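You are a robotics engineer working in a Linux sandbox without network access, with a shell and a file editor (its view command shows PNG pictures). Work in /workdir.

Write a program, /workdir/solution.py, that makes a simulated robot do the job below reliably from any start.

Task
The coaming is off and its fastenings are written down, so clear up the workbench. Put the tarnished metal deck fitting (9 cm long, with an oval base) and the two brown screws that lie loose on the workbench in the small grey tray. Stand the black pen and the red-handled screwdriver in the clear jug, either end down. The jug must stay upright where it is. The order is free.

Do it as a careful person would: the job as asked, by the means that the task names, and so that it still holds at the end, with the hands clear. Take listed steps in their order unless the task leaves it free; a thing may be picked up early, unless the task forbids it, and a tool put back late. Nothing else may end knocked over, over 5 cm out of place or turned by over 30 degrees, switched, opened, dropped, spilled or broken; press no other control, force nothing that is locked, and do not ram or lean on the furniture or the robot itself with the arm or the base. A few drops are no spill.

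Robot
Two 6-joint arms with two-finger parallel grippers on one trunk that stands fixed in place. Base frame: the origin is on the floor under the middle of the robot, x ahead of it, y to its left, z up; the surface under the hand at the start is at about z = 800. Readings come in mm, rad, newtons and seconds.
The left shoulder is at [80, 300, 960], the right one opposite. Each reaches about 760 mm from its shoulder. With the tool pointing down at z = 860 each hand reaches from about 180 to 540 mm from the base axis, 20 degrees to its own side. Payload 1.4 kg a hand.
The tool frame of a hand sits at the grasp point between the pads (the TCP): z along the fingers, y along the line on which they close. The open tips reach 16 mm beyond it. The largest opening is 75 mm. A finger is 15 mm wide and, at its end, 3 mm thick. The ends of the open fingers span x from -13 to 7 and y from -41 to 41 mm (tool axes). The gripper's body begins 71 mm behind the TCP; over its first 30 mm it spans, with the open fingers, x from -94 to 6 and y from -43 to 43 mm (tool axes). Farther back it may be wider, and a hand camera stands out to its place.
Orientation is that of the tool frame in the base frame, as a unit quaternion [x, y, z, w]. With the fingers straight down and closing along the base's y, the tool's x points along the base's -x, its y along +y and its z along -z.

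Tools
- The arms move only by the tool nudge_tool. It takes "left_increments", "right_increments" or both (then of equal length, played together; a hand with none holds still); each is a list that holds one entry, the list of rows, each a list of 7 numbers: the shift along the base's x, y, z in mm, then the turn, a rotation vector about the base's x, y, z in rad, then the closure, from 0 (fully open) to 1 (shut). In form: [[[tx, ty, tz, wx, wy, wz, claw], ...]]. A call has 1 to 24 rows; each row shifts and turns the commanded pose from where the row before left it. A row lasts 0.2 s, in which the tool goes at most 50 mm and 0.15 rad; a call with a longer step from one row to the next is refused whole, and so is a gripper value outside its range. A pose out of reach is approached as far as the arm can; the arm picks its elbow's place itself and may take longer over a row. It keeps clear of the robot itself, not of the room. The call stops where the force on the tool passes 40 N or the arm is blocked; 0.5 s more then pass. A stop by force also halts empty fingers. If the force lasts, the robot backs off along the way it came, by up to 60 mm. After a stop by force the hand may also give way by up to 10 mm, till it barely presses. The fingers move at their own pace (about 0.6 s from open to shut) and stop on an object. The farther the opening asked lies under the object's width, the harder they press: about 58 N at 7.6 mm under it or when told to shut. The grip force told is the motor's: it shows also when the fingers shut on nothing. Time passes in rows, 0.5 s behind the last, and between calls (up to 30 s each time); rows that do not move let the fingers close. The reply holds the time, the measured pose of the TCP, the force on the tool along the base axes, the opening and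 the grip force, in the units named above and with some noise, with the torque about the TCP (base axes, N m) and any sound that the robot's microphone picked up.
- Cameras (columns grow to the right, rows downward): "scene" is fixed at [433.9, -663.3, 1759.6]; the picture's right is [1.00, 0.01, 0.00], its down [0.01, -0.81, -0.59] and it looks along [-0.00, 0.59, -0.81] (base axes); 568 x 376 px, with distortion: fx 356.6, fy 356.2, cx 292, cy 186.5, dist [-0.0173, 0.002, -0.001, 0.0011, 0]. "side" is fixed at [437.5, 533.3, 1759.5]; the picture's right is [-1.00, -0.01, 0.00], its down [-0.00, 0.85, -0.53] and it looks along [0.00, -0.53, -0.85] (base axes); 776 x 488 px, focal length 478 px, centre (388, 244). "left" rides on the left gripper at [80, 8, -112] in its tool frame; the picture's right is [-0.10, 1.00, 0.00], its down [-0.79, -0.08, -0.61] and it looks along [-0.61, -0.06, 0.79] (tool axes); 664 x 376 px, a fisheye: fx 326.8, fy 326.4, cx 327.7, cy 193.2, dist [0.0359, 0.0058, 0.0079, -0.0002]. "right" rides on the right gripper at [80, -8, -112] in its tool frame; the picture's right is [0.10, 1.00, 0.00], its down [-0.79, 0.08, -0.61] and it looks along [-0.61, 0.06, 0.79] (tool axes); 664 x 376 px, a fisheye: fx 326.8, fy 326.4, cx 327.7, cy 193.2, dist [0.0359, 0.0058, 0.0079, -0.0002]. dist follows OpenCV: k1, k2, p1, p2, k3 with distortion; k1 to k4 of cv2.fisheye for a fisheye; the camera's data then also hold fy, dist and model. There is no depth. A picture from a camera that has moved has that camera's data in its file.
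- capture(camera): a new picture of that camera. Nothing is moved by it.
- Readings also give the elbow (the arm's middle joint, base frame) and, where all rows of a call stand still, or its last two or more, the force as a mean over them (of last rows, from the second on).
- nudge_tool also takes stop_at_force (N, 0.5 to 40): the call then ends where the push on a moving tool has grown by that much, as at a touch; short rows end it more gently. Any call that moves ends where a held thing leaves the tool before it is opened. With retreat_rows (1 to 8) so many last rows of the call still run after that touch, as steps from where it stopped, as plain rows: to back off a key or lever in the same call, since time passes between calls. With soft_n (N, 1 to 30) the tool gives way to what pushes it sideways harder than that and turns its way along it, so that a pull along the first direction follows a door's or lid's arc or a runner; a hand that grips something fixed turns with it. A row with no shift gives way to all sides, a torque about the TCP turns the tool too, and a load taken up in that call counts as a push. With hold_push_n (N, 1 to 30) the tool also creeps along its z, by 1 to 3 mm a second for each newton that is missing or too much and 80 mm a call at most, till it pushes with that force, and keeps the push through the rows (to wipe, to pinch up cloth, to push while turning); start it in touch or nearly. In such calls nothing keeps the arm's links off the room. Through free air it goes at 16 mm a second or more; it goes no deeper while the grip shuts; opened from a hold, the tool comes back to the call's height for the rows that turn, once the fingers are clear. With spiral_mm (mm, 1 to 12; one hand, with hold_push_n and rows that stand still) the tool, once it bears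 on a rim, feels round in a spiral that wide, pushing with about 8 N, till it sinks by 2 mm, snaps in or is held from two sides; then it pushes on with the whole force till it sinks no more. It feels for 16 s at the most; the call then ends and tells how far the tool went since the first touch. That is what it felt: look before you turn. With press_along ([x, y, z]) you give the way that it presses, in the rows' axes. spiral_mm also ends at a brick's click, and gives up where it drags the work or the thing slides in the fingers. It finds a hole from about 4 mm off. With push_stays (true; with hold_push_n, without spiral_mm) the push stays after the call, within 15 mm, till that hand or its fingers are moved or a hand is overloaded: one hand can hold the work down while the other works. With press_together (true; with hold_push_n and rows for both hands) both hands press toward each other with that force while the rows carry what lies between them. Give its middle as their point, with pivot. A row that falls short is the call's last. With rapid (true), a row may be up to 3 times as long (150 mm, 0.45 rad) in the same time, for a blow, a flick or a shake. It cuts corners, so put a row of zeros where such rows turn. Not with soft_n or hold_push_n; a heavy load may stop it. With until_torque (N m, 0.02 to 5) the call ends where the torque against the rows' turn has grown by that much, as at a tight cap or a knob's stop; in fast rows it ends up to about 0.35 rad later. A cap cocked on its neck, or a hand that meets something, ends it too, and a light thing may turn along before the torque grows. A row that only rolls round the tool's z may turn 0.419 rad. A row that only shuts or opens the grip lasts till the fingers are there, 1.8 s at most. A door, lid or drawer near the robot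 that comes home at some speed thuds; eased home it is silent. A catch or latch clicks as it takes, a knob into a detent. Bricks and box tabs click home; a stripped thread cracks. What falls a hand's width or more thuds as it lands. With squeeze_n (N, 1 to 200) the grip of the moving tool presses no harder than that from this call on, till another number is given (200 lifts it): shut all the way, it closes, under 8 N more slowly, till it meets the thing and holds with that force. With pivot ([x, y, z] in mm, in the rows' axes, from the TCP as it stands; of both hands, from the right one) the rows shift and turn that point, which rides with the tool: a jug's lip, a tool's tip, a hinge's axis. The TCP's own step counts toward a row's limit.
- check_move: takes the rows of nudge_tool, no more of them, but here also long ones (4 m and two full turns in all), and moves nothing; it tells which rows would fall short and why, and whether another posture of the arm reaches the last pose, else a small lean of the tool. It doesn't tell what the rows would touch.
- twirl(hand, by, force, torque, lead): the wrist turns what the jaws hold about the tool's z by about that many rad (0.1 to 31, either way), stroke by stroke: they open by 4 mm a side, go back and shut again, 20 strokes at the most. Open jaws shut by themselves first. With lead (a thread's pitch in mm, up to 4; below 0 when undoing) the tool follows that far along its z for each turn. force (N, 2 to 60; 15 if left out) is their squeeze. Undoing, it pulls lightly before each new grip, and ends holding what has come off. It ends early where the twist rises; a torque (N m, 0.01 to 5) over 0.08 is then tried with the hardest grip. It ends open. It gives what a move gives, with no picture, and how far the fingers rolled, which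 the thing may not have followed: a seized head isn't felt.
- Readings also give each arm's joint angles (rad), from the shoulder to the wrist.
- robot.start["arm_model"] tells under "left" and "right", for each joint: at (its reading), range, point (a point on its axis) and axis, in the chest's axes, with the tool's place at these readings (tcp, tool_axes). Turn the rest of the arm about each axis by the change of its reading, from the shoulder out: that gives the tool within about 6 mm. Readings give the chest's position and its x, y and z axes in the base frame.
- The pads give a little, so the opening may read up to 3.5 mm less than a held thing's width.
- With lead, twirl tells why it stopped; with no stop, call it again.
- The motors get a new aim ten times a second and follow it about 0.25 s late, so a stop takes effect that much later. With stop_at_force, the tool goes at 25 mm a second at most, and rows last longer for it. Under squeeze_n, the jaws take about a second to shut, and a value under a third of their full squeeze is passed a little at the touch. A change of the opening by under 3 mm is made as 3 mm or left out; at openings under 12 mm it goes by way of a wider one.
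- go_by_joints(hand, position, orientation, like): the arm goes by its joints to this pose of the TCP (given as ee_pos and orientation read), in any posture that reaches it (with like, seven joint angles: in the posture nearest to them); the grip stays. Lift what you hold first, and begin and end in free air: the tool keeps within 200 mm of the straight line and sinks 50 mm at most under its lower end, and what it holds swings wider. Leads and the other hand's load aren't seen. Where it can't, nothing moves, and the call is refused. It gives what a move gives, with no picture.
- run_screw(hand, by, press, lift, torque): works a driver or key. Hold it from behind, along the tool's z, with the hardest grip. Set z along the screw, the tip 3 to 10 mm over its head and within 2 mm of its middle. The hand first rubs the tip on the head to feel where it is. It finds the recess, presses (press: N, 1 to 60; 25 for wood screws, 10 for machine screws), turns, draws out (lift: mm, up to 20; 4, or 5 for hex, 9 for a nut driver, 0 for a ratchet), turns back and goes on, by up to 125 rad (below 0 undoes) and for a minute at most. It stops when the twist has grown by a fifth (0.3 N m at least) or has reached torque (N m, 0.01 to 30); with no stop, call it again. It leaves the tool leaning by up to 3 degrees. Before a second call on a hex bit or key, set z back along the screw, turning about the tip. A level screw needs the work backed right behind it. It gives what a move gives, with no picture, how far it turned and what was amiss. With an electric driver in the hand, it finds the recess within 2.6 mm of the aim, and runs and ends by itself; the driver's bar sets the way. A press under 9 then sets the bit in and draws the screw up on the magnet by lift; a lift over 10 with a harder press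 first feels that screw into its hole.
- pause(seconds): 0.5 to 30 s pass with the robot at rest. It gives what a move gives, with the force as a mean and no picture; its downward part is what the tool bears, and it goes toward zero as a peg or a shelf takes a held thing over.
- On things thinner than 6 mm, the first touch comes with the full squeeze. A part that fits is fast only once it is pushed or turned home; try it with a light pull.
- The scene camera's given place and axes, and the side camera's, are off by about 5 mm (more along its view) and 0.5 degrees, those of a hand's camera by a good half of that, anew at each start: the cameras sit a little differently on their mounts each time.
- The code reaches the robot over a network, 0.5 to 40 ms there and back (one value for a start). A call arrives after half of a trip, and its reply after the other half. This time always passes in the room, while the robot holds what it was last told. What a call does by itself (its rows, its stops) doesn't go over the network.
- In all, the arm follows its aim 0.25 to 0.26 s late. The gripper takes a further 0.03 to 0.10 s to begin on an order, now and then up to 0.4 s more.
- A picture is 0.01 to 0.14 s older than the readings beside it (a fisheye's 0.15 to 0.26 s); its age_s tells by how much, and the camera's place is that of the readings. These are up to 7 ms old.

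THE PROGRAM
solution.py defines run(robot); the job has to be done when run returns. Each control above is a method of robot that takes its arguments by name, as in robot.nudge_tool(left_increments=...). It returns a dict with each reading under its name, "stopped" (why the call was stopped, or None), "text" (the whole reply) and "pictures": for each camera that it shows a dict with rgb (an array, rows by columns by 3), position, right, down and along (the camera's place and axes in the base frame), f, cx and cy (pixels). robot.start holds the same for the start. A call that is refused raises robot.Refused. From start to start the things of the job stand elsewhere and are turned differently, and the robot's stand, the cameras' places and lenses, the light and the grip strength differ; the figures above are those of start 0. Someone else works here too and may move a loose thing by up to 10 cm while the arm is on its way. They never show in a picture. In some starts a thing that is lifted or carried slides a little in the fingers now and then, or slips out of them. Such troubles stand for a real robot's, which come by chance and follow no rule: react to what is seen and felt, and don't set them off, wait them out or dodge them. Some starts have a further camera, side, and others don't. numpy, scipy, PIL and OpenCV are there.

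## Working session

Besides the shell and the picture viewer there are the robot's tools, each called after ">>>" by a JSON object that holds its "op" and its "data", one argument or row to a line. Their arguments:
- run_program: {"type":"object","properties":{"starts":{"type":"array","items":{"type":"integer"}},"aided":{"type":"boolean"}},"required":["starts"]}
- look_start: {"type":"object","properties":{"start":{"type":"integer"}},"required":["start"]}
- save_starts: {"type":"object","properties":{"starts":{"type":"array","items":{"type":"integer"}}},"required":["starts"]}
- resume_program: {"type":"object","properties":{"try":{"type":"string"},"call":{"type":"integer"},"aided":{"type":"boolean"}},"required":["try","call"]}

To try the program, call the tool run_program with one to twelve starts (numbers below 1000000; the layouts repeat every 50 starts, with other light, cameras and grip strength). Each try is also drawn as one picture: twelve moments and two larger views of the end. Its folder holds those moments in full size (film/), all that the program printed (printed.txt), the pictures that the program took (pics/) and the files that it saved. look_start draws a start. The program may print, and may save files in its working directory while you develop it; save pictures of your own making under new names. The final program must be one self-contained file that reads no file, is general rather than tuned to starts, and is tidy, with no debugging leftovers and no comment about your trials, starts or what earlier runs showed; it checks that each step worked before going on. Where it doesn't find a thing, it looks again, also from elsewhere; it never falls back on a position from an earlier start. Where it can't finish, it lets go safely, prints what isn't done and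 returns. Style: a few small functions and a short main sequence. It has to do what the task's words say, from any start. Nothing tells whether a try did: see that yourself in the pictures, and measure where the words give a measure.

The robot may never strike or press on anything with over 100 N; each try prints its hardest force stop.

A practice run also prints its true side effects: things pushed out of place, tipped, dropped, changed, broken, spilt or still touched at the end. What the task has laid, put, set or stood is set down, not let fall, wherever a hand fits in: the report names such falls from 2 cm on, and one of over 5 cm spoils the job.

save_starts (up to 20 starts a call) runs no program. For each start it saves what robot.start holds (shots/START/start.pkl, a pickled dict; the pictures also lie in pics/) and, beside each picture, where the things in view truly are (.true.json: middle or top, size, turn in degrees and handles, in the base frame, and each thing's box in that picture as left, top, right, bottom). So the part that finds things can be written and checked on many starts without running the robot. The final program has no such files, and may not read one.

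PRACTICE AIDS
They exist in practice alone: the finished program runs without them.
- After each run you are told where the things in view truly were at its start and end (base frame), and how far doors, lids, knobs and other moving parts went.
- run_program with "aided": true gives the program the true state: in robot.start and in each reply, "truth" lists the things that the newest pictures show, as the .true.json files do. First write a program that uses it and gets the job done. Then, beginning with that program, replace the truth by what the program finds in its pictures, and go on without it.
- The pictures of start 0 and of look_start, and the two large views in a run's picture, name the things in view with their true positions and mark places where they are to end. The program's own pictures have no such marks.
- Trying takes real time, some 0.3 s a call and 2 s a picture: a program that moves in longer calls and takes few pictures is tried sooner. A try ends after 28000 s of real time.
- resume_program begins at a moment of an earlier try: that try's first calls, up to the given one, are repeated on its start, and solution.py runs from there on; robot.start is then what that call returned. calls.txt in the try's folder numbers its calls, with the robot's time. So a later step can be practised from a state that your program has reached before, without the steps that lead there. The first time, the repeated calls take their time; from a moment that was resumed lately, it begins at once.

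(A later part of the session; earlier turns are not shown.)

```bash
cd /workdir && ls && wc -l src/*.py hooks.py && cat build.sh
```

```text
ba.py
build.sh
cache
cache2
cam.py
data.py
dev.py
devtruth.py
fake.py
fitcam.py
hooks.py
kin.py
mont.py
mos.py
o1.txt
o2.txt
ortho.py
pics
probe1.py
probe2.py
probe_base.py
runs
shots
solution.py
src
start0
stats.py
t1.py
t10.py
t11.py
t12.py
t13.py
t14.py
t15.py
t16.py
t2.py
t3.py
t4.py
t5.py
t6.py
t7.py
t8.py
t9.py
truth.py
v
vis.py
  125 src/a_geo.py
  155 src/b_view.py
  101 src/c_find.py
  191 src/d_plan.py
  248 src/e_act.py
   67 hooks.py
  887 total
#!/bin/sh
cd /workdir; cat src/a_geo.py src/b_view.py src/c_find.py src/d_plan.py src/e_act.py > solution.py
[ "$1" = final ] || cat hooks.py >> solution.py
```

```bash
cd /workdir && cat src/a_geo.py src/b_view.py
```

```text
"""Clear the workbench: fitting and screws into the tray, pen and screwdriver into the jug.

Lengths are in mm and angles in rad; poses are 4x4 frames in the robot's base frame.
"""
from dataclasses import dataclass
from itertools import product

import cv2
import numpy as np
from scipy import ndimage
from scipy.linalg import block_diag
from scipy.spatial.distance import cdist
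from scipy.spatial.transform import Rotation

BENCH = 800.0
CORNER, SPAN = np.array([120.0, -780.0]), np.array([900.0, 1560.0])  # the mapped area
SIDE = {"left": 1, "right": -1}
UPPER, FORE, FORE_BEND, WRIST, HAND = 264.0, 252.2, 0.2402, 74.0, np.array([44.0, 0.0, 166.4])
LIMITS = np.array([[-2.4, -1.53, 0.45, -1.535, -1.535, -2.059], [2.4, 2.059, 3.054, 1.535, 1.535, 2.059]])
CAMERA = np.array([80.0, 0.0, -112.0])  # in the tool's frame
RANDOM = np.random.default_rng(0)


@dataclass(eq=False)
class Thing:
    """Its frame lies in the middle of its axis, `level` over its underside, with x toward the tip (the jug's handle)."""
    kind: str
    length: float
    width: float
    level: float
    goal: "Thing" = None
    pose: np.ndarray = None
    done: bool = False


class Trouble(Exception):
    """A step that didn't work."""


def require(condition, problem):
    if not condition:
        raise Trouble(problem)


# ---------------------------------------------------------------- geometry

def frame(x=0, y=0, z=0, yaw=0, lean=0, pitch=0):
    """Frames shifted to x, y, z and then turned about their z, x and y."""
    values = np.stack(np.broadcast_arrays(x, y, z, yaw, lean, pitch), -1).astype(float)
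    flat = values.reshape(-1, 6)
    frames = np.tile(np.eye(4), (len(flat), 1, 1))
    frames[:, :3, 3], frames[:, :3, :3] = flat[:, :3], Rotation.from_euler("ZXY", flat[:, 3:]).as_matrix()
    return frames.reshape(*values.shape[:-1], 4, 4)


def tool(x, y, z, heading=0, tilt=0, lean=0):
    """Tool poses: fingers down, then tilted to point along the heading, away from the camera."""
    return frame(x, y, z, heading, lean, np.pi - tilt)


def carry(frames, points):
    return np.asarray(points) @ frames[..., :3, :3].swapaxes(-1, -2) + frames[..., None, :3, 3]


def offset(frames, change):
    """Frames turned about their own origin (rotation vector) and shifted, both in base axes."""
    moved = frames.copy()
    moved[..., :3, :3] = Rotation.from_rotvec(change[..., :3]).as_matrix() @ frames[..., :3, :3]
    moved[..., :3, 3] += change[..., 3:]
    return moved


def change(start, end):
    return np.r_[Rotation.from_matrix(end[:3, :3] @ start[:3, :3].T).as_rotvec(), end[:3, 3] - start[:3, 3]]


def along(corners, step):
    """Points at most a step apart on the line through the corners."""
    parts = [np.linspace(a, b, int(np.linalg.norm(np.subtract(a, b)[:3]) / step) + 2)[1:]
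             for a, b in zip(corners, corners[1:])]
    return np.concatenate([corners[:1], *parts])


def tool_at(hand, joints):
    q = np.moveaxis(joints, -1, 0)
    elbow = frame(60, 300 * SIDE[hand], 960, q[0]) @ frame(20, pitch=q[1]) @ frame(z=UPPER, pitch=q[2] - FORE_BEND)
    wrist = elbow @ frame(z=FORE, pitch=q[3] + FORE_BEND) @ frame(z=WRIST, lean=q[4])
    return wrist @ frame(yaw=q[5]) @ frame(*HAND)


def solve(hand, poses):
    """Joint angles for tool poses; out of reach, the elbow comes out straight, beyond its limit."""
    x, y, z = np.moveaxis(carry(poses, [-HAND])[..., 0, :] - [60, 300 * SIDE[hand], 960], -1, 0)
    yaw = np.arctan2(y, x)
    turn = frame(yaw=-yaw) @ poses
    pitch = np.arctan2(turn[..., 0, 2], turn[..., 2, 2]) % (2 * np.pi)
    out, up = np.hypot(x, y) - 20 - WRIST * np.sin(pitch), z - WRIST * np.cos(pitch)
    stretch = (out**2 + up**2 - UPPER**2 - FORE**2) / (2 * UPPER * FORE)
    bend = np.arccos(np.clip(stretch, -1, 1)) - np.maximum(stretch - 1, 0)
    shoulder = np.arctan2(out, up) - np.arctan2(FORE * np.sin(bend), UPPER + FORE * np.cos(bend))
    return np.stack([yaw, shoulder, bend + FORE_BEND, pitch - shoulder - bend - FORE_BEND,
                     -np.arcsin(np.clip(turn[..., 1, 2], -1, 1)), np.arctan2(turn[..., 1, 0], turn[..., 1, 1])], -1)


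def slack(joints):
    return np.minimum(joints - LIMITS[0], LIMITS[1] - joints).min(-1)


def hand_outline():
    """Balls (x, y, z, radius) on the fingers' edges, the gripper's body, the camera and the motor."""
    x, z = along([(6, -71), (6, 16), (-6, 16), (-13, 8), (-48, -36), (-70, -46), (-94, -51)], 9).T
    back = np.interp(z, [-52, -5, 16], [21, 7, 3])
    fingers = np.concatenate([np.c_[x, y, z, 0 * x] for y in (back, -back, back / 20, -back / 20)])
    corners = (1, 38), (1, -38), (-89, -38), (-89, 38), (1, 38)
    body = [along([(x, y, z, 5) for x, y in corners], 13) for z in (-76, -96)]
    camera = along([(0, 0, -115, 12), (75, 0, -122, 12), (94, 0, -122, 26)], 15)
    return np.concatenate([fingers, *body, camera, [(-44, 0, z, 40) for z in (-115, -140, -166, -200)]])


HAND_BALLS = hand_outline()


def hand_balls(opening):
    fingers = np.sign(HAND_BALLS[:, 1]) * (HAND_BALLS[:, 3] == 0)
    return HAND_BALLS + np.multiply.outer(opening, np.outer(fingers, [0, 0.5, 0, 0]))


# ---------------------------------------------------------------- pictures

def grid(cell, z, corner=CORNER, span=SPAN):
    x, y = np.meshgrid(*(np.arange(c, c + s, cell) for c, s in zip(corner, span)), indexing="ij")
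    return np.stack([x, y, np.full(x.shape, z)], -1).astype(np.float32)


def ramp(value, zero, one):
    return np.clip((value - zero) / (one - zero), 0, 1)


class View:
    """A picture and its camera's place, set right by an error: a turn about the pivot, and a shift."""

    def __init__(self, picture, hand=None, joints=None, opening=0, error=np.zeros(6)):
        self.picture, self.hand, self.joints = picture, hand, joints
        self.clear = np.ones(picture["rgb"].shape[:2], np.float32)
        self.pivot = tool_at(hand, joints)[:3, 3] if hand else np.array(picture["position"], float)
        if hand:
            self.correct(np.zeros(6))
            self.hide_gripper(tool_at(hand, joints), opening / 2)
        self.correct(error)
        self.find_cues()
        self.find_marks()

    def correct(self, error):
        turn = Rotation.from_rotvec(error[:3]).as_matrix()
        self.error = error
        self.axes = np.array([self.picture[axis] for axis in ("right", "down", "along")]) @ turn.T
        self.eye = self.pivot + turn @ (self.picture["position"] - self.pivot) + error[3:]

    def project(self, points):
        lens, k = self.picture, self.picture.get("dist", np.zeros(5))
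        x, y, z = np.moveaxis((points - self.eye) @ self.axes.T, -1, 0)
        if lens.get("model") == "fisheye":
            r = np.hypot(x, y) + 1e-9
            angle = np.minimum(np.arctan2(r, z), 1.6)
            x, y = [x, y] * (angle * np.polyval([*k[3::-1], 1], angle**2) / r)
        else:
            x, y = np.clip([x, y] / np.maximum(z, 1), -1.5, 1.5)
            r2 = x * x + y * y
            radial = np.polyval([k[4], k[1], k[0], 1], r2) + 2 * k[2] * y + 2 * k[3] * x
            x, y = x * radial + k[3] * r2, y * radial + k[2] * r2
        return np.stack([lens["f"] * x + lens["cx"], lens.get("fy", lens["f"]) * y + lens["cy"]], -1).astype(np.float32)

    def hide_gripper(self, pose, gap):
        finger = (7, 17, 3), (-7, 17, 3), (7, -5, 7), (7, -52, 21), (-60, -40, 3), (7, -71, 21)
        parts = [[(x, side * y, z) for x, z, back in finger for y in (gap, gap + back)] for side in (1, -1)]
        for part in [*parts, list(product((7, -94), (-45, -20, 0, 20, 45), (-50, -71)))]:
            cv2.fillConvexPoly(self.clear, cv2.convexHull(self.project(carry(pose, part)).round().astype(np.int32)), 0)
        self.clear = cv2.erode(self.clear, np.ones((15, 15)))

    def sample(self, image, points):
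        """The image's values at these points in the room, and which of them are in sight."""
        pixels = self.project(points)
        return cv2.remap(image, pixels, None, cv2.INTER_LINEAR), cv2.remap(self.clear, pixels, None, cv2.INTER_LINEAR) > 0.99

    def find_marks(self):
        """Marks on the bench top, seen as from straight above: their rays and their looks."""
        grey, seen = self.sample(cv2.cvtColor(self.picture["rgb"], cv2.COLOR_RGB2GRAY), grid(1.5, BENCH))
        shade, seen = np.log(grey + np.float32(15)), seen.astype(np.uint8)
        mean = cv2.GaussianBlur(shade * seen, (0, 0), 20) / (cv2.GaussianBlur(np.float32(seen), (0, 0), 20) + 1e-6)
        flat = np.clip(128 + 160.0 * seen * (shade - mean), 0, 255).astype(np.uint8)
        sift = cv2.SIFT_create(1500, contrastThreshold=0.012)
        marks = list({mark.pt: mark for mark in sift.detect(flat, cv2.erode(seen, np.ones((13, 13))))}.values())
        for mark in marks:
            mark.angle = 0
        marks, self.looks = sift.compute(flat, marks)
        spots = np.reshape([(*(CORNER + 1.5 * np.flip(mark.pt)), BENCH) for mark in marks], (-1, 3))
        self.rays = (spots - self.eye) @ self.axes.T
        odd = cv2.blur(self.sample(self.cues["odd"], grid(3, BENCH))[0], (7, 7))
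        self.flat = ramp(odd[tuple(((spots[:, :2] - CORNER) / 3).astype(int).T)], 0.1, 0.02)

    def find_cues(self):
        """Images of how a pixel's colour differs from the bench's wood, in sun or shade."""
        tones = np.log(cv2.GaussianBlur(self.picture["rgb"].astype(np.float32), (0, 0), 0.7) + 8)
        wood, seen = self.sample(tones, grid(6, BENCH, (330, -500), (290, 1000)))
        red, green, blue = np.moveaxis(tones - (np.median(wood[seen], 0) if seen.any() else 0), -1, 0)
        light = (red + green + blue) / 3
        pale, olive = blue - red + light / 2, green - (red + blue) / 2
        self.cues = {
            "pale": np.clip(3 * pale, -0.5, 1), "blue": ramp(np.maximum(pale, blue - red - 0.15), 0.1, 0.3), "red": ramp(red - green, 0.3, 0.7),
            "olive": np.clip(olive / 0.06, -1, 1), "cold": blue - red,
            "black": ramp(light, -0.35, -0.8) * ramp(blue - red, -0.1, 0.15),
            "brown": ramp(pale, -0.12, -0.45) * ramp(red - green, 0.6, 0.4),
            "odd": ramp(np.sqrt((pale / 0.2)**2 + (olive / 0.045)**2 + ramp(light, -0.3, -0.9)**2 * 9), 0.6, 1.4)}

    def footing(self):
        """Where the marks lie on the bench, their rays' slopes, and how the error moves them."""
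        rays = self.rays @ self.axes
        slope = rays[:, :2] / -rays[:, 2:]
        spots = self.eye[:2] + slope * (self.eye[2] - BENCH)
        lever = np.c_[spots, np.full(len(spots), BENCH)] - self.pivot
        moves = np.concatenate([np.cross(np.eye(3), lever[:, None]), np.tile(np.eye(3), (len(spots), 1, 1))], 1)
        return spots, slope, moves[..., :2] + moves[..., 2:] * slope[:, None]


def error_link(first, second):
    """Covariance of a hand's errors in two sets of postures: offsets in its joints, and a part that drifts."""
    def offsets(q):
        arm = frame(yaw=q[:, 0])[:, :3, :3]
        wrist = (frame(yaw=q[:, 0], pitch=q[:, 1:4].sum(1)) @ frame(lean=q[:, 4]))[:, :3, :3]
        modes = np.zeros((len(q), 6, 7))
        modes[:, :3, :4] = np.stack([arm[..., 2], arm[..., 1], wrist[..., 0], wrist[..., 2]], -1) * [0.014, 0.04, 0.03, 0.045]
        modes[:, 3:, 4:] = 2.5 * arm
        return modes.reshape(-1, 7)
    drift = np.kron(np.exp(-2 * cdist(first, second, "sqeuclidean")), np.diag(np.repeat([0.01, 2.5], 3)**2))
    return offsets(first) @ offsets(second).T + drift


def error_covariance(views):
    covariance = block_diag(*[np.diag(np.repeat([0.006, 1.0] if view.hand else [0.007, 4.0], 3)**2) for view in views])
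    for hand in {view.hand for view in views} - {None}:
        own = np.repeat([view.hand == hand for view in views], 6)
        joints = np.array([view.joints for view in views if view.hand == hand])
        covariance[np.ix_(own, own)] += error_link(joints, joints)
    return covariance


def match(a, b, window):
    if min(len(a.rays), len(b.rays)) < 2:
        return np.zeros((2, 0), int)
    unlike = np.sqrt(np.abs((a.looks**2).sum(1)[:, None] + (b.looks**2).sum(1) - 2 * a.looks @ b.looks.T))
    unlike[cdist(a.footing()[0], b.footing()[0]) > window] = 600
    i, j = np.arange(len(unlike)), unlike.argmin(1)
    best, second = np.partition(unlike, 1, axis=1)[:, :2].T
    good = (unlike.argmin(0)[j] == i) & (best < 0.75 * second) & (best < 280)
    return i[good], j[good]


def register(views, known=(), window=60):
    """Set the views' errors so that their marks meet on the bench, and meet those of the known views."""
    every, n = [*views, *known], 6 * len(views)
    pairs = [(a, b, *match(every[a], every[b], window)) for a in range(len(views)) for b in range(a + 1, len(every))]
    prior = np.linalg.inv(error_covariance(every))
    for scale in np.geomspace(window / 3, 1.5, 20):
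        spots, slopes, moves = zip(*[view.footing() for view in every])
        errors = np.concatenate([view.error for view in every])
        normal, gradient = prior.copy(), prior @ errors
        for a, b, i, j in pairs:
            # A mark above the bench misses only along the parallax, so the miss across it is weighed first.
            parallax = slopes[a][i] - slopes[b][j] + 1e-6
            parallax /= np.linalg.norm(parallax, axis=1, keepdims=True)
            ways = np.stack([parallax[:, ::-1] * [1, -1], parallax], 1)
            miss = np.einsum("nwk,nk->nw", ways, spots[a][i] - spots[b][j])
            weight = np.cumprod(1 / (1 + (miss / scale)**2)**2, axis=1) / (2.5 + scale / 3)**2
            weight[:, 1] *= np.maximum(every[a].flat[i] * every[b].flat[j], ramp(scale, 4, 12))
            effect = np.einsum("nwk,npk->nwp", ways, np.concatenate([moves[a][i], -moves[b][j]], 1))
            both = np.r_[6 * a:6 * a + 6, 6 * b:6 * b + 6]
            normal[np.ix_(both, both)] += np.einsum("nwp,nw,nwq->pq", effect, weight, effect)
            gradient[both] += np.einsum("nwp,nw->p", effect, weight * miss)
        for view, error in zip(views, (errors[:n] - np.linalg.solve(normal[:n, :n], gradient[:n])).reshape(-1, 6)):
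            view.correct(error)
```

```bash
cd /workdir && cat src/c_find.py src/d_plan.py
```

```text
# ---------------------------------------------------------------- finding things

def mosaic(views, cue, points):
    samples = [view.sample(view.cues[cue], points) for view in views]
    return sum(values * seen for values, seen in samples) / (sum(np.float32(seen) for _, seen in samples) + 0.01)


def oval(x, y, length, width):
    return np.hypot(np.maximum(np.abs(x) - (length - width) / 2, 0), y) - width / 2


def edge_distance(thing, x, y):
    """How far points, in the thing's own axes, lie outside its footprint."""
    if thing.kind == "tray":
        return np.maximum(np.abs(x) - thing.length / 2, np.abs(y) - thing.width / 2)
    return oval(x, y, thing.length, thing.width)


def band(distance, inner, outer):
    weights = ramp(distance, inner - 1, inner + 1) * ramp(distance, outer + 1, outer - 1)
    return weights / weights.sum()


def pattern(thing, x, y):
    """What the thing looks like: weights for cues, each on a level above the bench."""
    edge = edge_distance(thing, x, y)
    if thing.kind == "tray":
        return [("blue", level, 0.8 * (band(edge, -10, 0) - band(edge, 0, 10))) for level in (2, 31)]
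    if thing.kind == "jug":
        return [("pale", 6, 2 * (band(edge, -28, -15) - band(edge, -13, -4))), ("odd", 6, -0.7 * band(edge, -8, 4))]
    if thing.kind == "screwdriver":
        handle, shaft = oval(x + 21, y, 91, 25), oval(x - 46, y, 38, 6)
        return [("red", 13, band(handle, -13, 0) - band(handle, 1, 10)), ("pale", 13, 0.4 * (band(shaft, -4, 0) - band(shaft, 3, 8)))]
    if thing.kind == "pen":
        edge = edge + np.interp(x, [-25, -15, 35, 66], [0, 1, 1.5, 4])
        return [("black", 6, band(edge, -8, 0) - band(edge, 1, 7)), ("odd", 6, -0.4 * band(edge, 8, 18))]
    if thing.kind == "fitting":
        return [("odd", 4, 0.8 * band(edge, -18, 0) - 0.5 * band(edge, 1, 10) - 0.5 * band(edge, 15, 35)),
                ("odd", 32, 0.2 * band(oval(x, y, 56, 26), -14, 0)), ("olive", 4, 0.5 * band(edge, -18, 0))]
    return [("brown", 4, band(edge, -6, -1) - band(edge, 2, 7)), ("odd", 4, -0.4 * band(edge, 8, 16))]


def best_match(thing, views, others, corner, span, cell, yaws):
    """The pose within this area, apart from the others, where the thing's pattern fits best, and its score."""
    border = int((thing.length / 2 + 36) / cell)
    spots = grid(cell, 0, [-border * cell] * 2, [(2 * border + 0.5) * cell] * 2)
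    points = grid(cell, BENCH, np.subtract(corner, border * cell), np.add(span, 2 * border * cell))
    images = [mosaic(views, cue, points + np.float32([0, 0, level])) for cue, level, _ in pattern(thing, *spots.T[:2])]
    points = points[border:-border, border:-border]
    taken, found = gaps_to(others, points) < 10, []
    for yaw in yaws:
        layers = pattern(thing, *np.moveaxis(carry(frame(yaw=-yaw), spots), -1, 0)[:2])
        score = sum(cv2.matchTemplate(image, np.float32(layer[2]), cv2.TM_CCORR) for image, layer in zip(images, layers))
        score[taken] = -1
        best = np.unravel_index(score.argmax(), score.shape)
        found.append((score[best], frame(*points[best][:2], BENCH + thing.level, yaw)))
    return max(found, key=lambda entry: entry[0])


def gaps_to(things, points):
    """Distance of points on the bench from the nearest of the things."""
    gaps = np.full(points.shape[:-1], np.inf)
    for thing in things:
        x, y, _ = np.moveaxis(carry(np.linalg.inv(frame(*thing.pose[:3, 3], heading(thing.pose))), points), -1, 0)
        gaps = np.minimum(gaps, edge_distance(thing, x, y))
    return gaps


def heading(pose):
    return np.arctan2(pose[1, 0], pose[0, 0])


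def locate(thing, views, others, corner, span):
    """The thing's best pose within this area, apart from the other things, and its score."""
    turn = {"jug": 0.1, "pen": 2 * np.pi, "screwdriver": 2 * np.pi}.get(thing.kind, np.pi)
    step = 0.1 if thing.kind == "pen" else 0.2
    _, pose = best_match(thing, views, others, corner, span, 2, np.arange(0, turn, step))
    return best_match(thing, views, others, pose[:2, 3] - 10, (20, 20), 1, heading(pose) + np.linspace(-step, step, 9))


def handle_direction(jug, views):
    """Where round the jug the views show an upright bar of colder colour than what lies behind it."""
    turns, z = np.meshgrid(np.radians(np.arange(360)), np.arange(35, 125, 3))
    points = jug.pose[:3, 3] + np.stack([94 * np.cos(turns), 94 * np.sin(turns), z], -1)
    total, count = 0, 60
    for view in views:
        across = np.cross([0, 0, 1], points - view.eye)
        across /= np.linalg.norm(across, axis=-1, keepdims=True)
        cold, seen = zip(*[view.sample(view.cues["cold"], points + step * across) for step in (-13, -3, 3, 13)])
        bar = ramp((cold[1] + cold[2]) / 2 - np.maximum(cold[0], cold[3]), 0, 0.05)
        total, count = total + (bar * np.all(seen, 0)).sum(0), count + np.all(seen, 0).sum(0)
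    return np.radians(ndimage.gaussian_filter1d(total / count, 3, mode="wrap").argmax())


def bench_extent(odd):
    """The x of the bench's near and far edges, from the map of what isn't wood."""
    rows, _ = ndimage.label(ndimage.median_filter(np.median(odd[:, 200:-200], 1), 21) < 0.3)
    x = CORNER[0] + 2 * np.flatnonzero(rows == np.bincount(rows)[1:].argmax() + 1)
    return x[0], x[-1]


# ---------------------------------------------------------------- planning

IMPOSSIBLE = 1000
HOVER = 70


def outline(thing):
    """Balls (x, y, z, radius) that outline the thing in its own frame."""
    l, w = thing.length / 2, thing.width / 2
    if thing.kind == "tray":
        return along([(x * (l - 2), y * (w - 2), 30, 2) for x, y in ((1, 1), (1, -1), (-1, -1), (-1, 1), (1, 1))], 2)
    if thing.kind == "jug":
        rim = [((w - 2) * np.cos(turn), (w - 2) * np.sin(turn), 143, 2) for turn in np.linspace(0, 2 * np.pi, 150)]
        return np.r_[rim, along([(w + 10, 0, 125, 11), (w + 35, 0, 125, 11)], 5)]
    body = along([(w - l, 0, 0, w), (l - w, 0, 0, w)], 8)
    return np.r_[body, body + [0, 0, 28, -3]] if thing.kind == "fitting" else body


def carry_balls(frames, balls):
    points = carry(frames, balls[..., :3])
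    return np.concatenate([points, np.broadcast_to(balls[..., 3:], (*points.shape[:-1], 1))], -1)


class Room:
    """What the arm has to keep off: a height map, kept as one distance map for each height."""

    def __init__(self, things, clutter=False):
        tops = np.zeros((SPAN / 2).astype(int), np.float32) + np.float32(BENCH + 48) * clutter
        tops[:10] = BENCH + 240  # the robot's own trunk
        balls = [ball for thing in things for ball in carry_balls(thing.pose, outline(thing))]
        for x, y, z, radius in sorted(balls, key=lambda ball: ball[2] + ball[3]):
            cell = np.round(([x, y] - CORNER) / 2).astype(int)
            cv2.circle(tops, cell[::-1].tolist(), round(radius / 2), 16 * round((z + radius + 4) / 16), -1)
        self.tops = np.unique(tops)[1:]
        self.gaps = 2 * np.dstack([cv2.distanceTransform(np.uint8(tops < top), cv2.DIST_L2, 5) for top in self.tops])

    def clearance(self, balls):
        cells = np.round((balls[..., :2] - CORNER) / 2).clip(0, SPAN / 2 - 1).astype(int)
        above = np.maximum(np.float32(balls[..., 2:3]) - self.tops, 0)
        return (np.sqrt((self.gaps[cells[..., 0], cells[..., 1]]**2 + above**2).min(-1)) - balls[..., 3]).min(-1)

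    def free_air(self, balls):
        return np.minimum(self.clearance(balls), (balls[..., 2] - balls[..., 3]).min(-1) - BENCH)


def search(cost, bounds, rounds=16, size=200):
    """The cheapest parameters within the bounds that breeding from random samples finds, and their cost."""
    low, high = np.transpose(bounds)
    samples = RANDOM.uniform(low, high, (5 * size, len(low)))
    costs = cost(*samples.T)
    for spread in np.geomspace(0.4, 0.03, rounds):
        best = np.argsort(costs)[:size // 5]
        mother, father = samples[RANDOM.choice(best, (2, size))]
        dice = RANDOM.random(mother.shape)
        young = np.where(dice < 0.25, father, mother) + (dice > 0.6) * RANDOM.normal(0, spread * (high - low), dice.shape)
        young = young.clip(low, high)
        samples, costs = np.r_[samples[best], young], np.r_[costs[best], cost(*young.T)]
    return samples[costs.argmin()], costs.min()


def shortfall(value, needed, wanted):
    """No cost from the wanted value up, 10 at the needed one, IMPOSSIBLE below it."""
    lack = np.maximum(wanted - value, 0) / (wanted - needed)
    return np.where(lack > 1, IMPOSSIBLE * lack, 10 * lack**2)


def descent_cost(arm, room, poses, opening, rise):
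    """How hard it is to come straight down to these tool poses."""
    reach = np.minimum(slack(arm.joints(poses)), slack(arm.joints(frame(z=rise) @ poses)))
    balls = carry_balls(poses, hand_balls(opening))
    over_bench = (balls[..., 2] - balls[..., 3] - BENCH)[..., HAND_BALLS[:, 2] < -30].min(-1)
    return shortfall(reach, 0.03, 0.3) + shortfall(room.clearance(balls), 3, 18) + shortfall(over_bench, 10, 24)


def grip_bounds(thing, to_stand):
    """Ranges of a grip's place along the thing, side, tilt, lean, skew and opening."""
    end, opening = 12 - thing.length / 2, (thing.width + 12, min(thing.width + 40, 74))
    if to_stand:  # by its blunt end and tilted back, so that it sticks far out of the fingers
        return [(end, end + 4), (1, 1), (-0.45, -0.2), (-0.25, 0.25), (-0.15, 0.15), opening]
    place = {"screw": (0, 0), "fitting": (-8, 8), "pen": (end + 5, 35), "screwdriver": (end + 5, 0)}[thing.kind]
    return [place, (0, 1), (-0.3, 0.75), (-0.35, 0.35), (-0.8, 0.8), opening]


def picking(arm, room, thing, pose, place, side, tilt, lean, skew, opening):
    """Tool poses that pick up the thing at this pose, the grips (tool in the thing's frame), and their cost."""
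    grips = tool(place, 0, 0, np.pi * np.round(side), tilt, lean) @ frame(z=-14)
    tips = carry(grips, [(x, y * (thing.width / 2 + 2), 16) for x in (-6, 6) for y in (-1, 1)])
    grips = frame(z=-thing.level - tips[..., 2].min(-1)) @ grips
    poses = pose @ frame(place, yaw=skew) @ frame(-place) @ grips
    care = {"fitting": 3, "screw": 2}.get(thing.kind, 1)
    awkward = care * ((lean / 0.2)**2 + (skew / 0.35)**2) + (tilt / 0.5)**2 + (place / 40)**2
    return poses, grips, awkward + descent_cost(arm, room, poses, opening, HOVER)


def lying(thing, x, y, floor, yaw, lean, pitch):
    """Poses in which the thing just touches the floor, and what its slope costs."""
    raised = (thing.length * np.abs(np.sin(pitch)) + thing.width * np.abs(np.sin(lean))) / 2
    return frame(x, y, floor + thing.level + raised, yaw, lean, pitch), (raised / 3.5)**2


class InTray:
    """Screws go to one end of the tray, which leaves room for the fitting."""
    bounds, rise, to_stand = [(-50, 50), (-30, 30), (-np.pi, np.pi), (-0.4, 0.4), (-0.5, 0.5)], HOVER, False

    def poses(self, thing, x, y, *turns):
        poses, cost = lying(thing, x, y, 2, *turns)
        return thing.goal.pose @ poses, cost + (thing.kind == "screw") * (50 - x) / 6


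class InJug:
    """Tip down on the jug's floor and a little slanted, so that the hand clears the rim."""
    bounds, rise, to_stand = [(0, 24), (-np.pi, np.pi), (0, 2 * np.pi), (-0.3, 0.3), (0, 0.45)], 160, True

    def poses(self, thing, radius, bearing, yaw, lean, slant):
        x, y = thing.goal.pose[0, 3] + radius * np.cos(bearing), thing.goal.pose[1, 3] + radius * np.sin(bearing)
        poses = frame(x, y, BENCH + 6, yaw, lean, np.pi / 2 - slant) @ frame(-thing.length / 2)
        return poses, (radius / 20)**2 + (lean / 0.2)**2


class OnBench:
    """A stop on the way, from where the arm nearest to the goal gets a good grip."""
    bounds = [(260, 560), (-450, 450), (-np.pi, np.pi), (-0.3, 0.3), (-0.15, 0.15), (0, 1)]
    rise, to_stand = HOVER, False

    def __init__(self, next_arm, room):
        self.next_arm, self.room = next_arm, room

    def poses(self, thing, x, y, yaw, lean, pitch, side):
        poses, cost = lying(thing, x, y, BENCH, yaw, lean, pitch)
        grip = (12 - thing.length / 2, 1, -0.42) if thing.goal.kind == "jug" else (0, side, 0.2)
        again = picking(self.next_arm, self.room, thing, frame(x, y, BENCH + thing.level, yaw), *grip, 0, 0, thing.width + 36)[2]
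        return poses, 10 + cost + again + shortfall(self.room.clearance(carry_balls(poses, outline(thing))), 15, 50)


def putting(arm, room, contents, thing, grips, spot, *values):
    """Tool poses that put the gripped thing down at the spot, and their cost. The goal's contents may be touched."""
    poses, cost = spot.poses(thing, *values)
    load, opening = carry_balls(poses, outline(thing)), thing.width + 10
    crowded = np.minimum(contents.clearance(load), contents.clearance(carry_balls(poses @ grips, hand_balls(opening))))
    cost = cost + shortfall(room.clearance(load), 1, 10) + 5 * ramp(crowded, 8, -12)
    return poses @ grips, cost + descent_cost(arm, room, poses @ grips, opening, spot.rise)


def plan_look(arm, room, thing, next_pose):
    """A tool pose near the next one from which the hand's camera sees the thing well, past the fingers and their load."""
    nearest = 170 + 1.1 * thing.length * (thing.goal is None)
    aside = 0.5 * (arm.load is not None)

    def poses(yaw, tilt, lean, distance, down, across):
        ray = frame(pitch=-down) @ frame(lean=across) @ frame(z=distance)
        return tool(*thing.pose[:3, 3], yaw, tilt, lean) @ frame(*-(CAMERA + ray[..., :3, 3]).T)

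    def cost(*values):
        tools = poses(*values)
        joints, sight = arm.joints(tools), carry(tools, [CAMERA])[:, 0] - thing.pose[:3, 3]
        ray = thing.pose[:3, 3] + [0, 0, 8] + sight[:, None] * np.linspace(0, 1, 25)[:, None]
        hidden = ramp(room.clearance(np.dstack([ray, np.zeros(ray.shape[:2])])), 15, 0)
        slant = np.linalg.norm(sight[:, :2], axis=1) / sight[:, 2]
        framing = ((values[4] - 0.34) / 0.08)**2 + ((np.abs(values[5]) - aside) / 0.15)**2 + values[3] / 60
        return (shortfall(slack(joints), 0.03, 0.2) + shortfall(room.free_air(carry_balls(tools, arm.balls())), 15, 45)
                + 10 * hidden + 2 * slant**2 + framing + 2 * ((joints - arm.joints(next_pose))**2).sum(1))

    values, least = search(cost, [(-np.pi, np.pi), (-0.5, 0.8), (-0.4, 0.4), (nearest, 480), (0.2, 0.5), (-0.7, 0.7)], 12, 150)
    require(least < IMPOSSIBLE, f"there is no view of the {thing.kind}")
    return poses(*values)


def plan_route(arm, room, start, end):
    """Joint angles along a curve from start to end that bends up or aside as far as the room asks."""
    t = np.linspace(0, 1, 21)[:, None]

    def curves(*bends):
        first, second = np.moveaxis(np.reshape(np.transpose(bends), (-1, 2, 1, 6)), 1, 0)
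        return start + t * (end - start) + 3 * t * (1 - t) * ((1 - t) * first + t * second)

    def free_air(joints):
        return room.free_air(carry_balls(arm.poses(joints.reshape(-1, 6)), arm.balls())).reshape(len(joints), -1)

    def cost(*bends):
        joints = curves(*bends)
        tight = (np.maximum(45 - free_air(joints), 0)**3).mean(1) / 1000
        return tight + np.square(bends).sum(0) + IMPOSSIBLE * np.maximum(-slack(joints[:, 1:]).min(1), 0)

    bends = np.zeros(12)
    if cost(*bends[:, None])[0] > 0.2:
        bends = search(cost, [(-0.4, 0.4), (-0.9, 0.1), (-0.6, 0.6), (-0.8, 0.5), (-0.2, 0.2), (0, 0)] * 2, 8, 40)[0]
    free = free_air(curves(*bends))[0]
    require(free.min() >= min(0, free[0], free[-1]), "there is no free way")
    return curves(*bends)[0]
```

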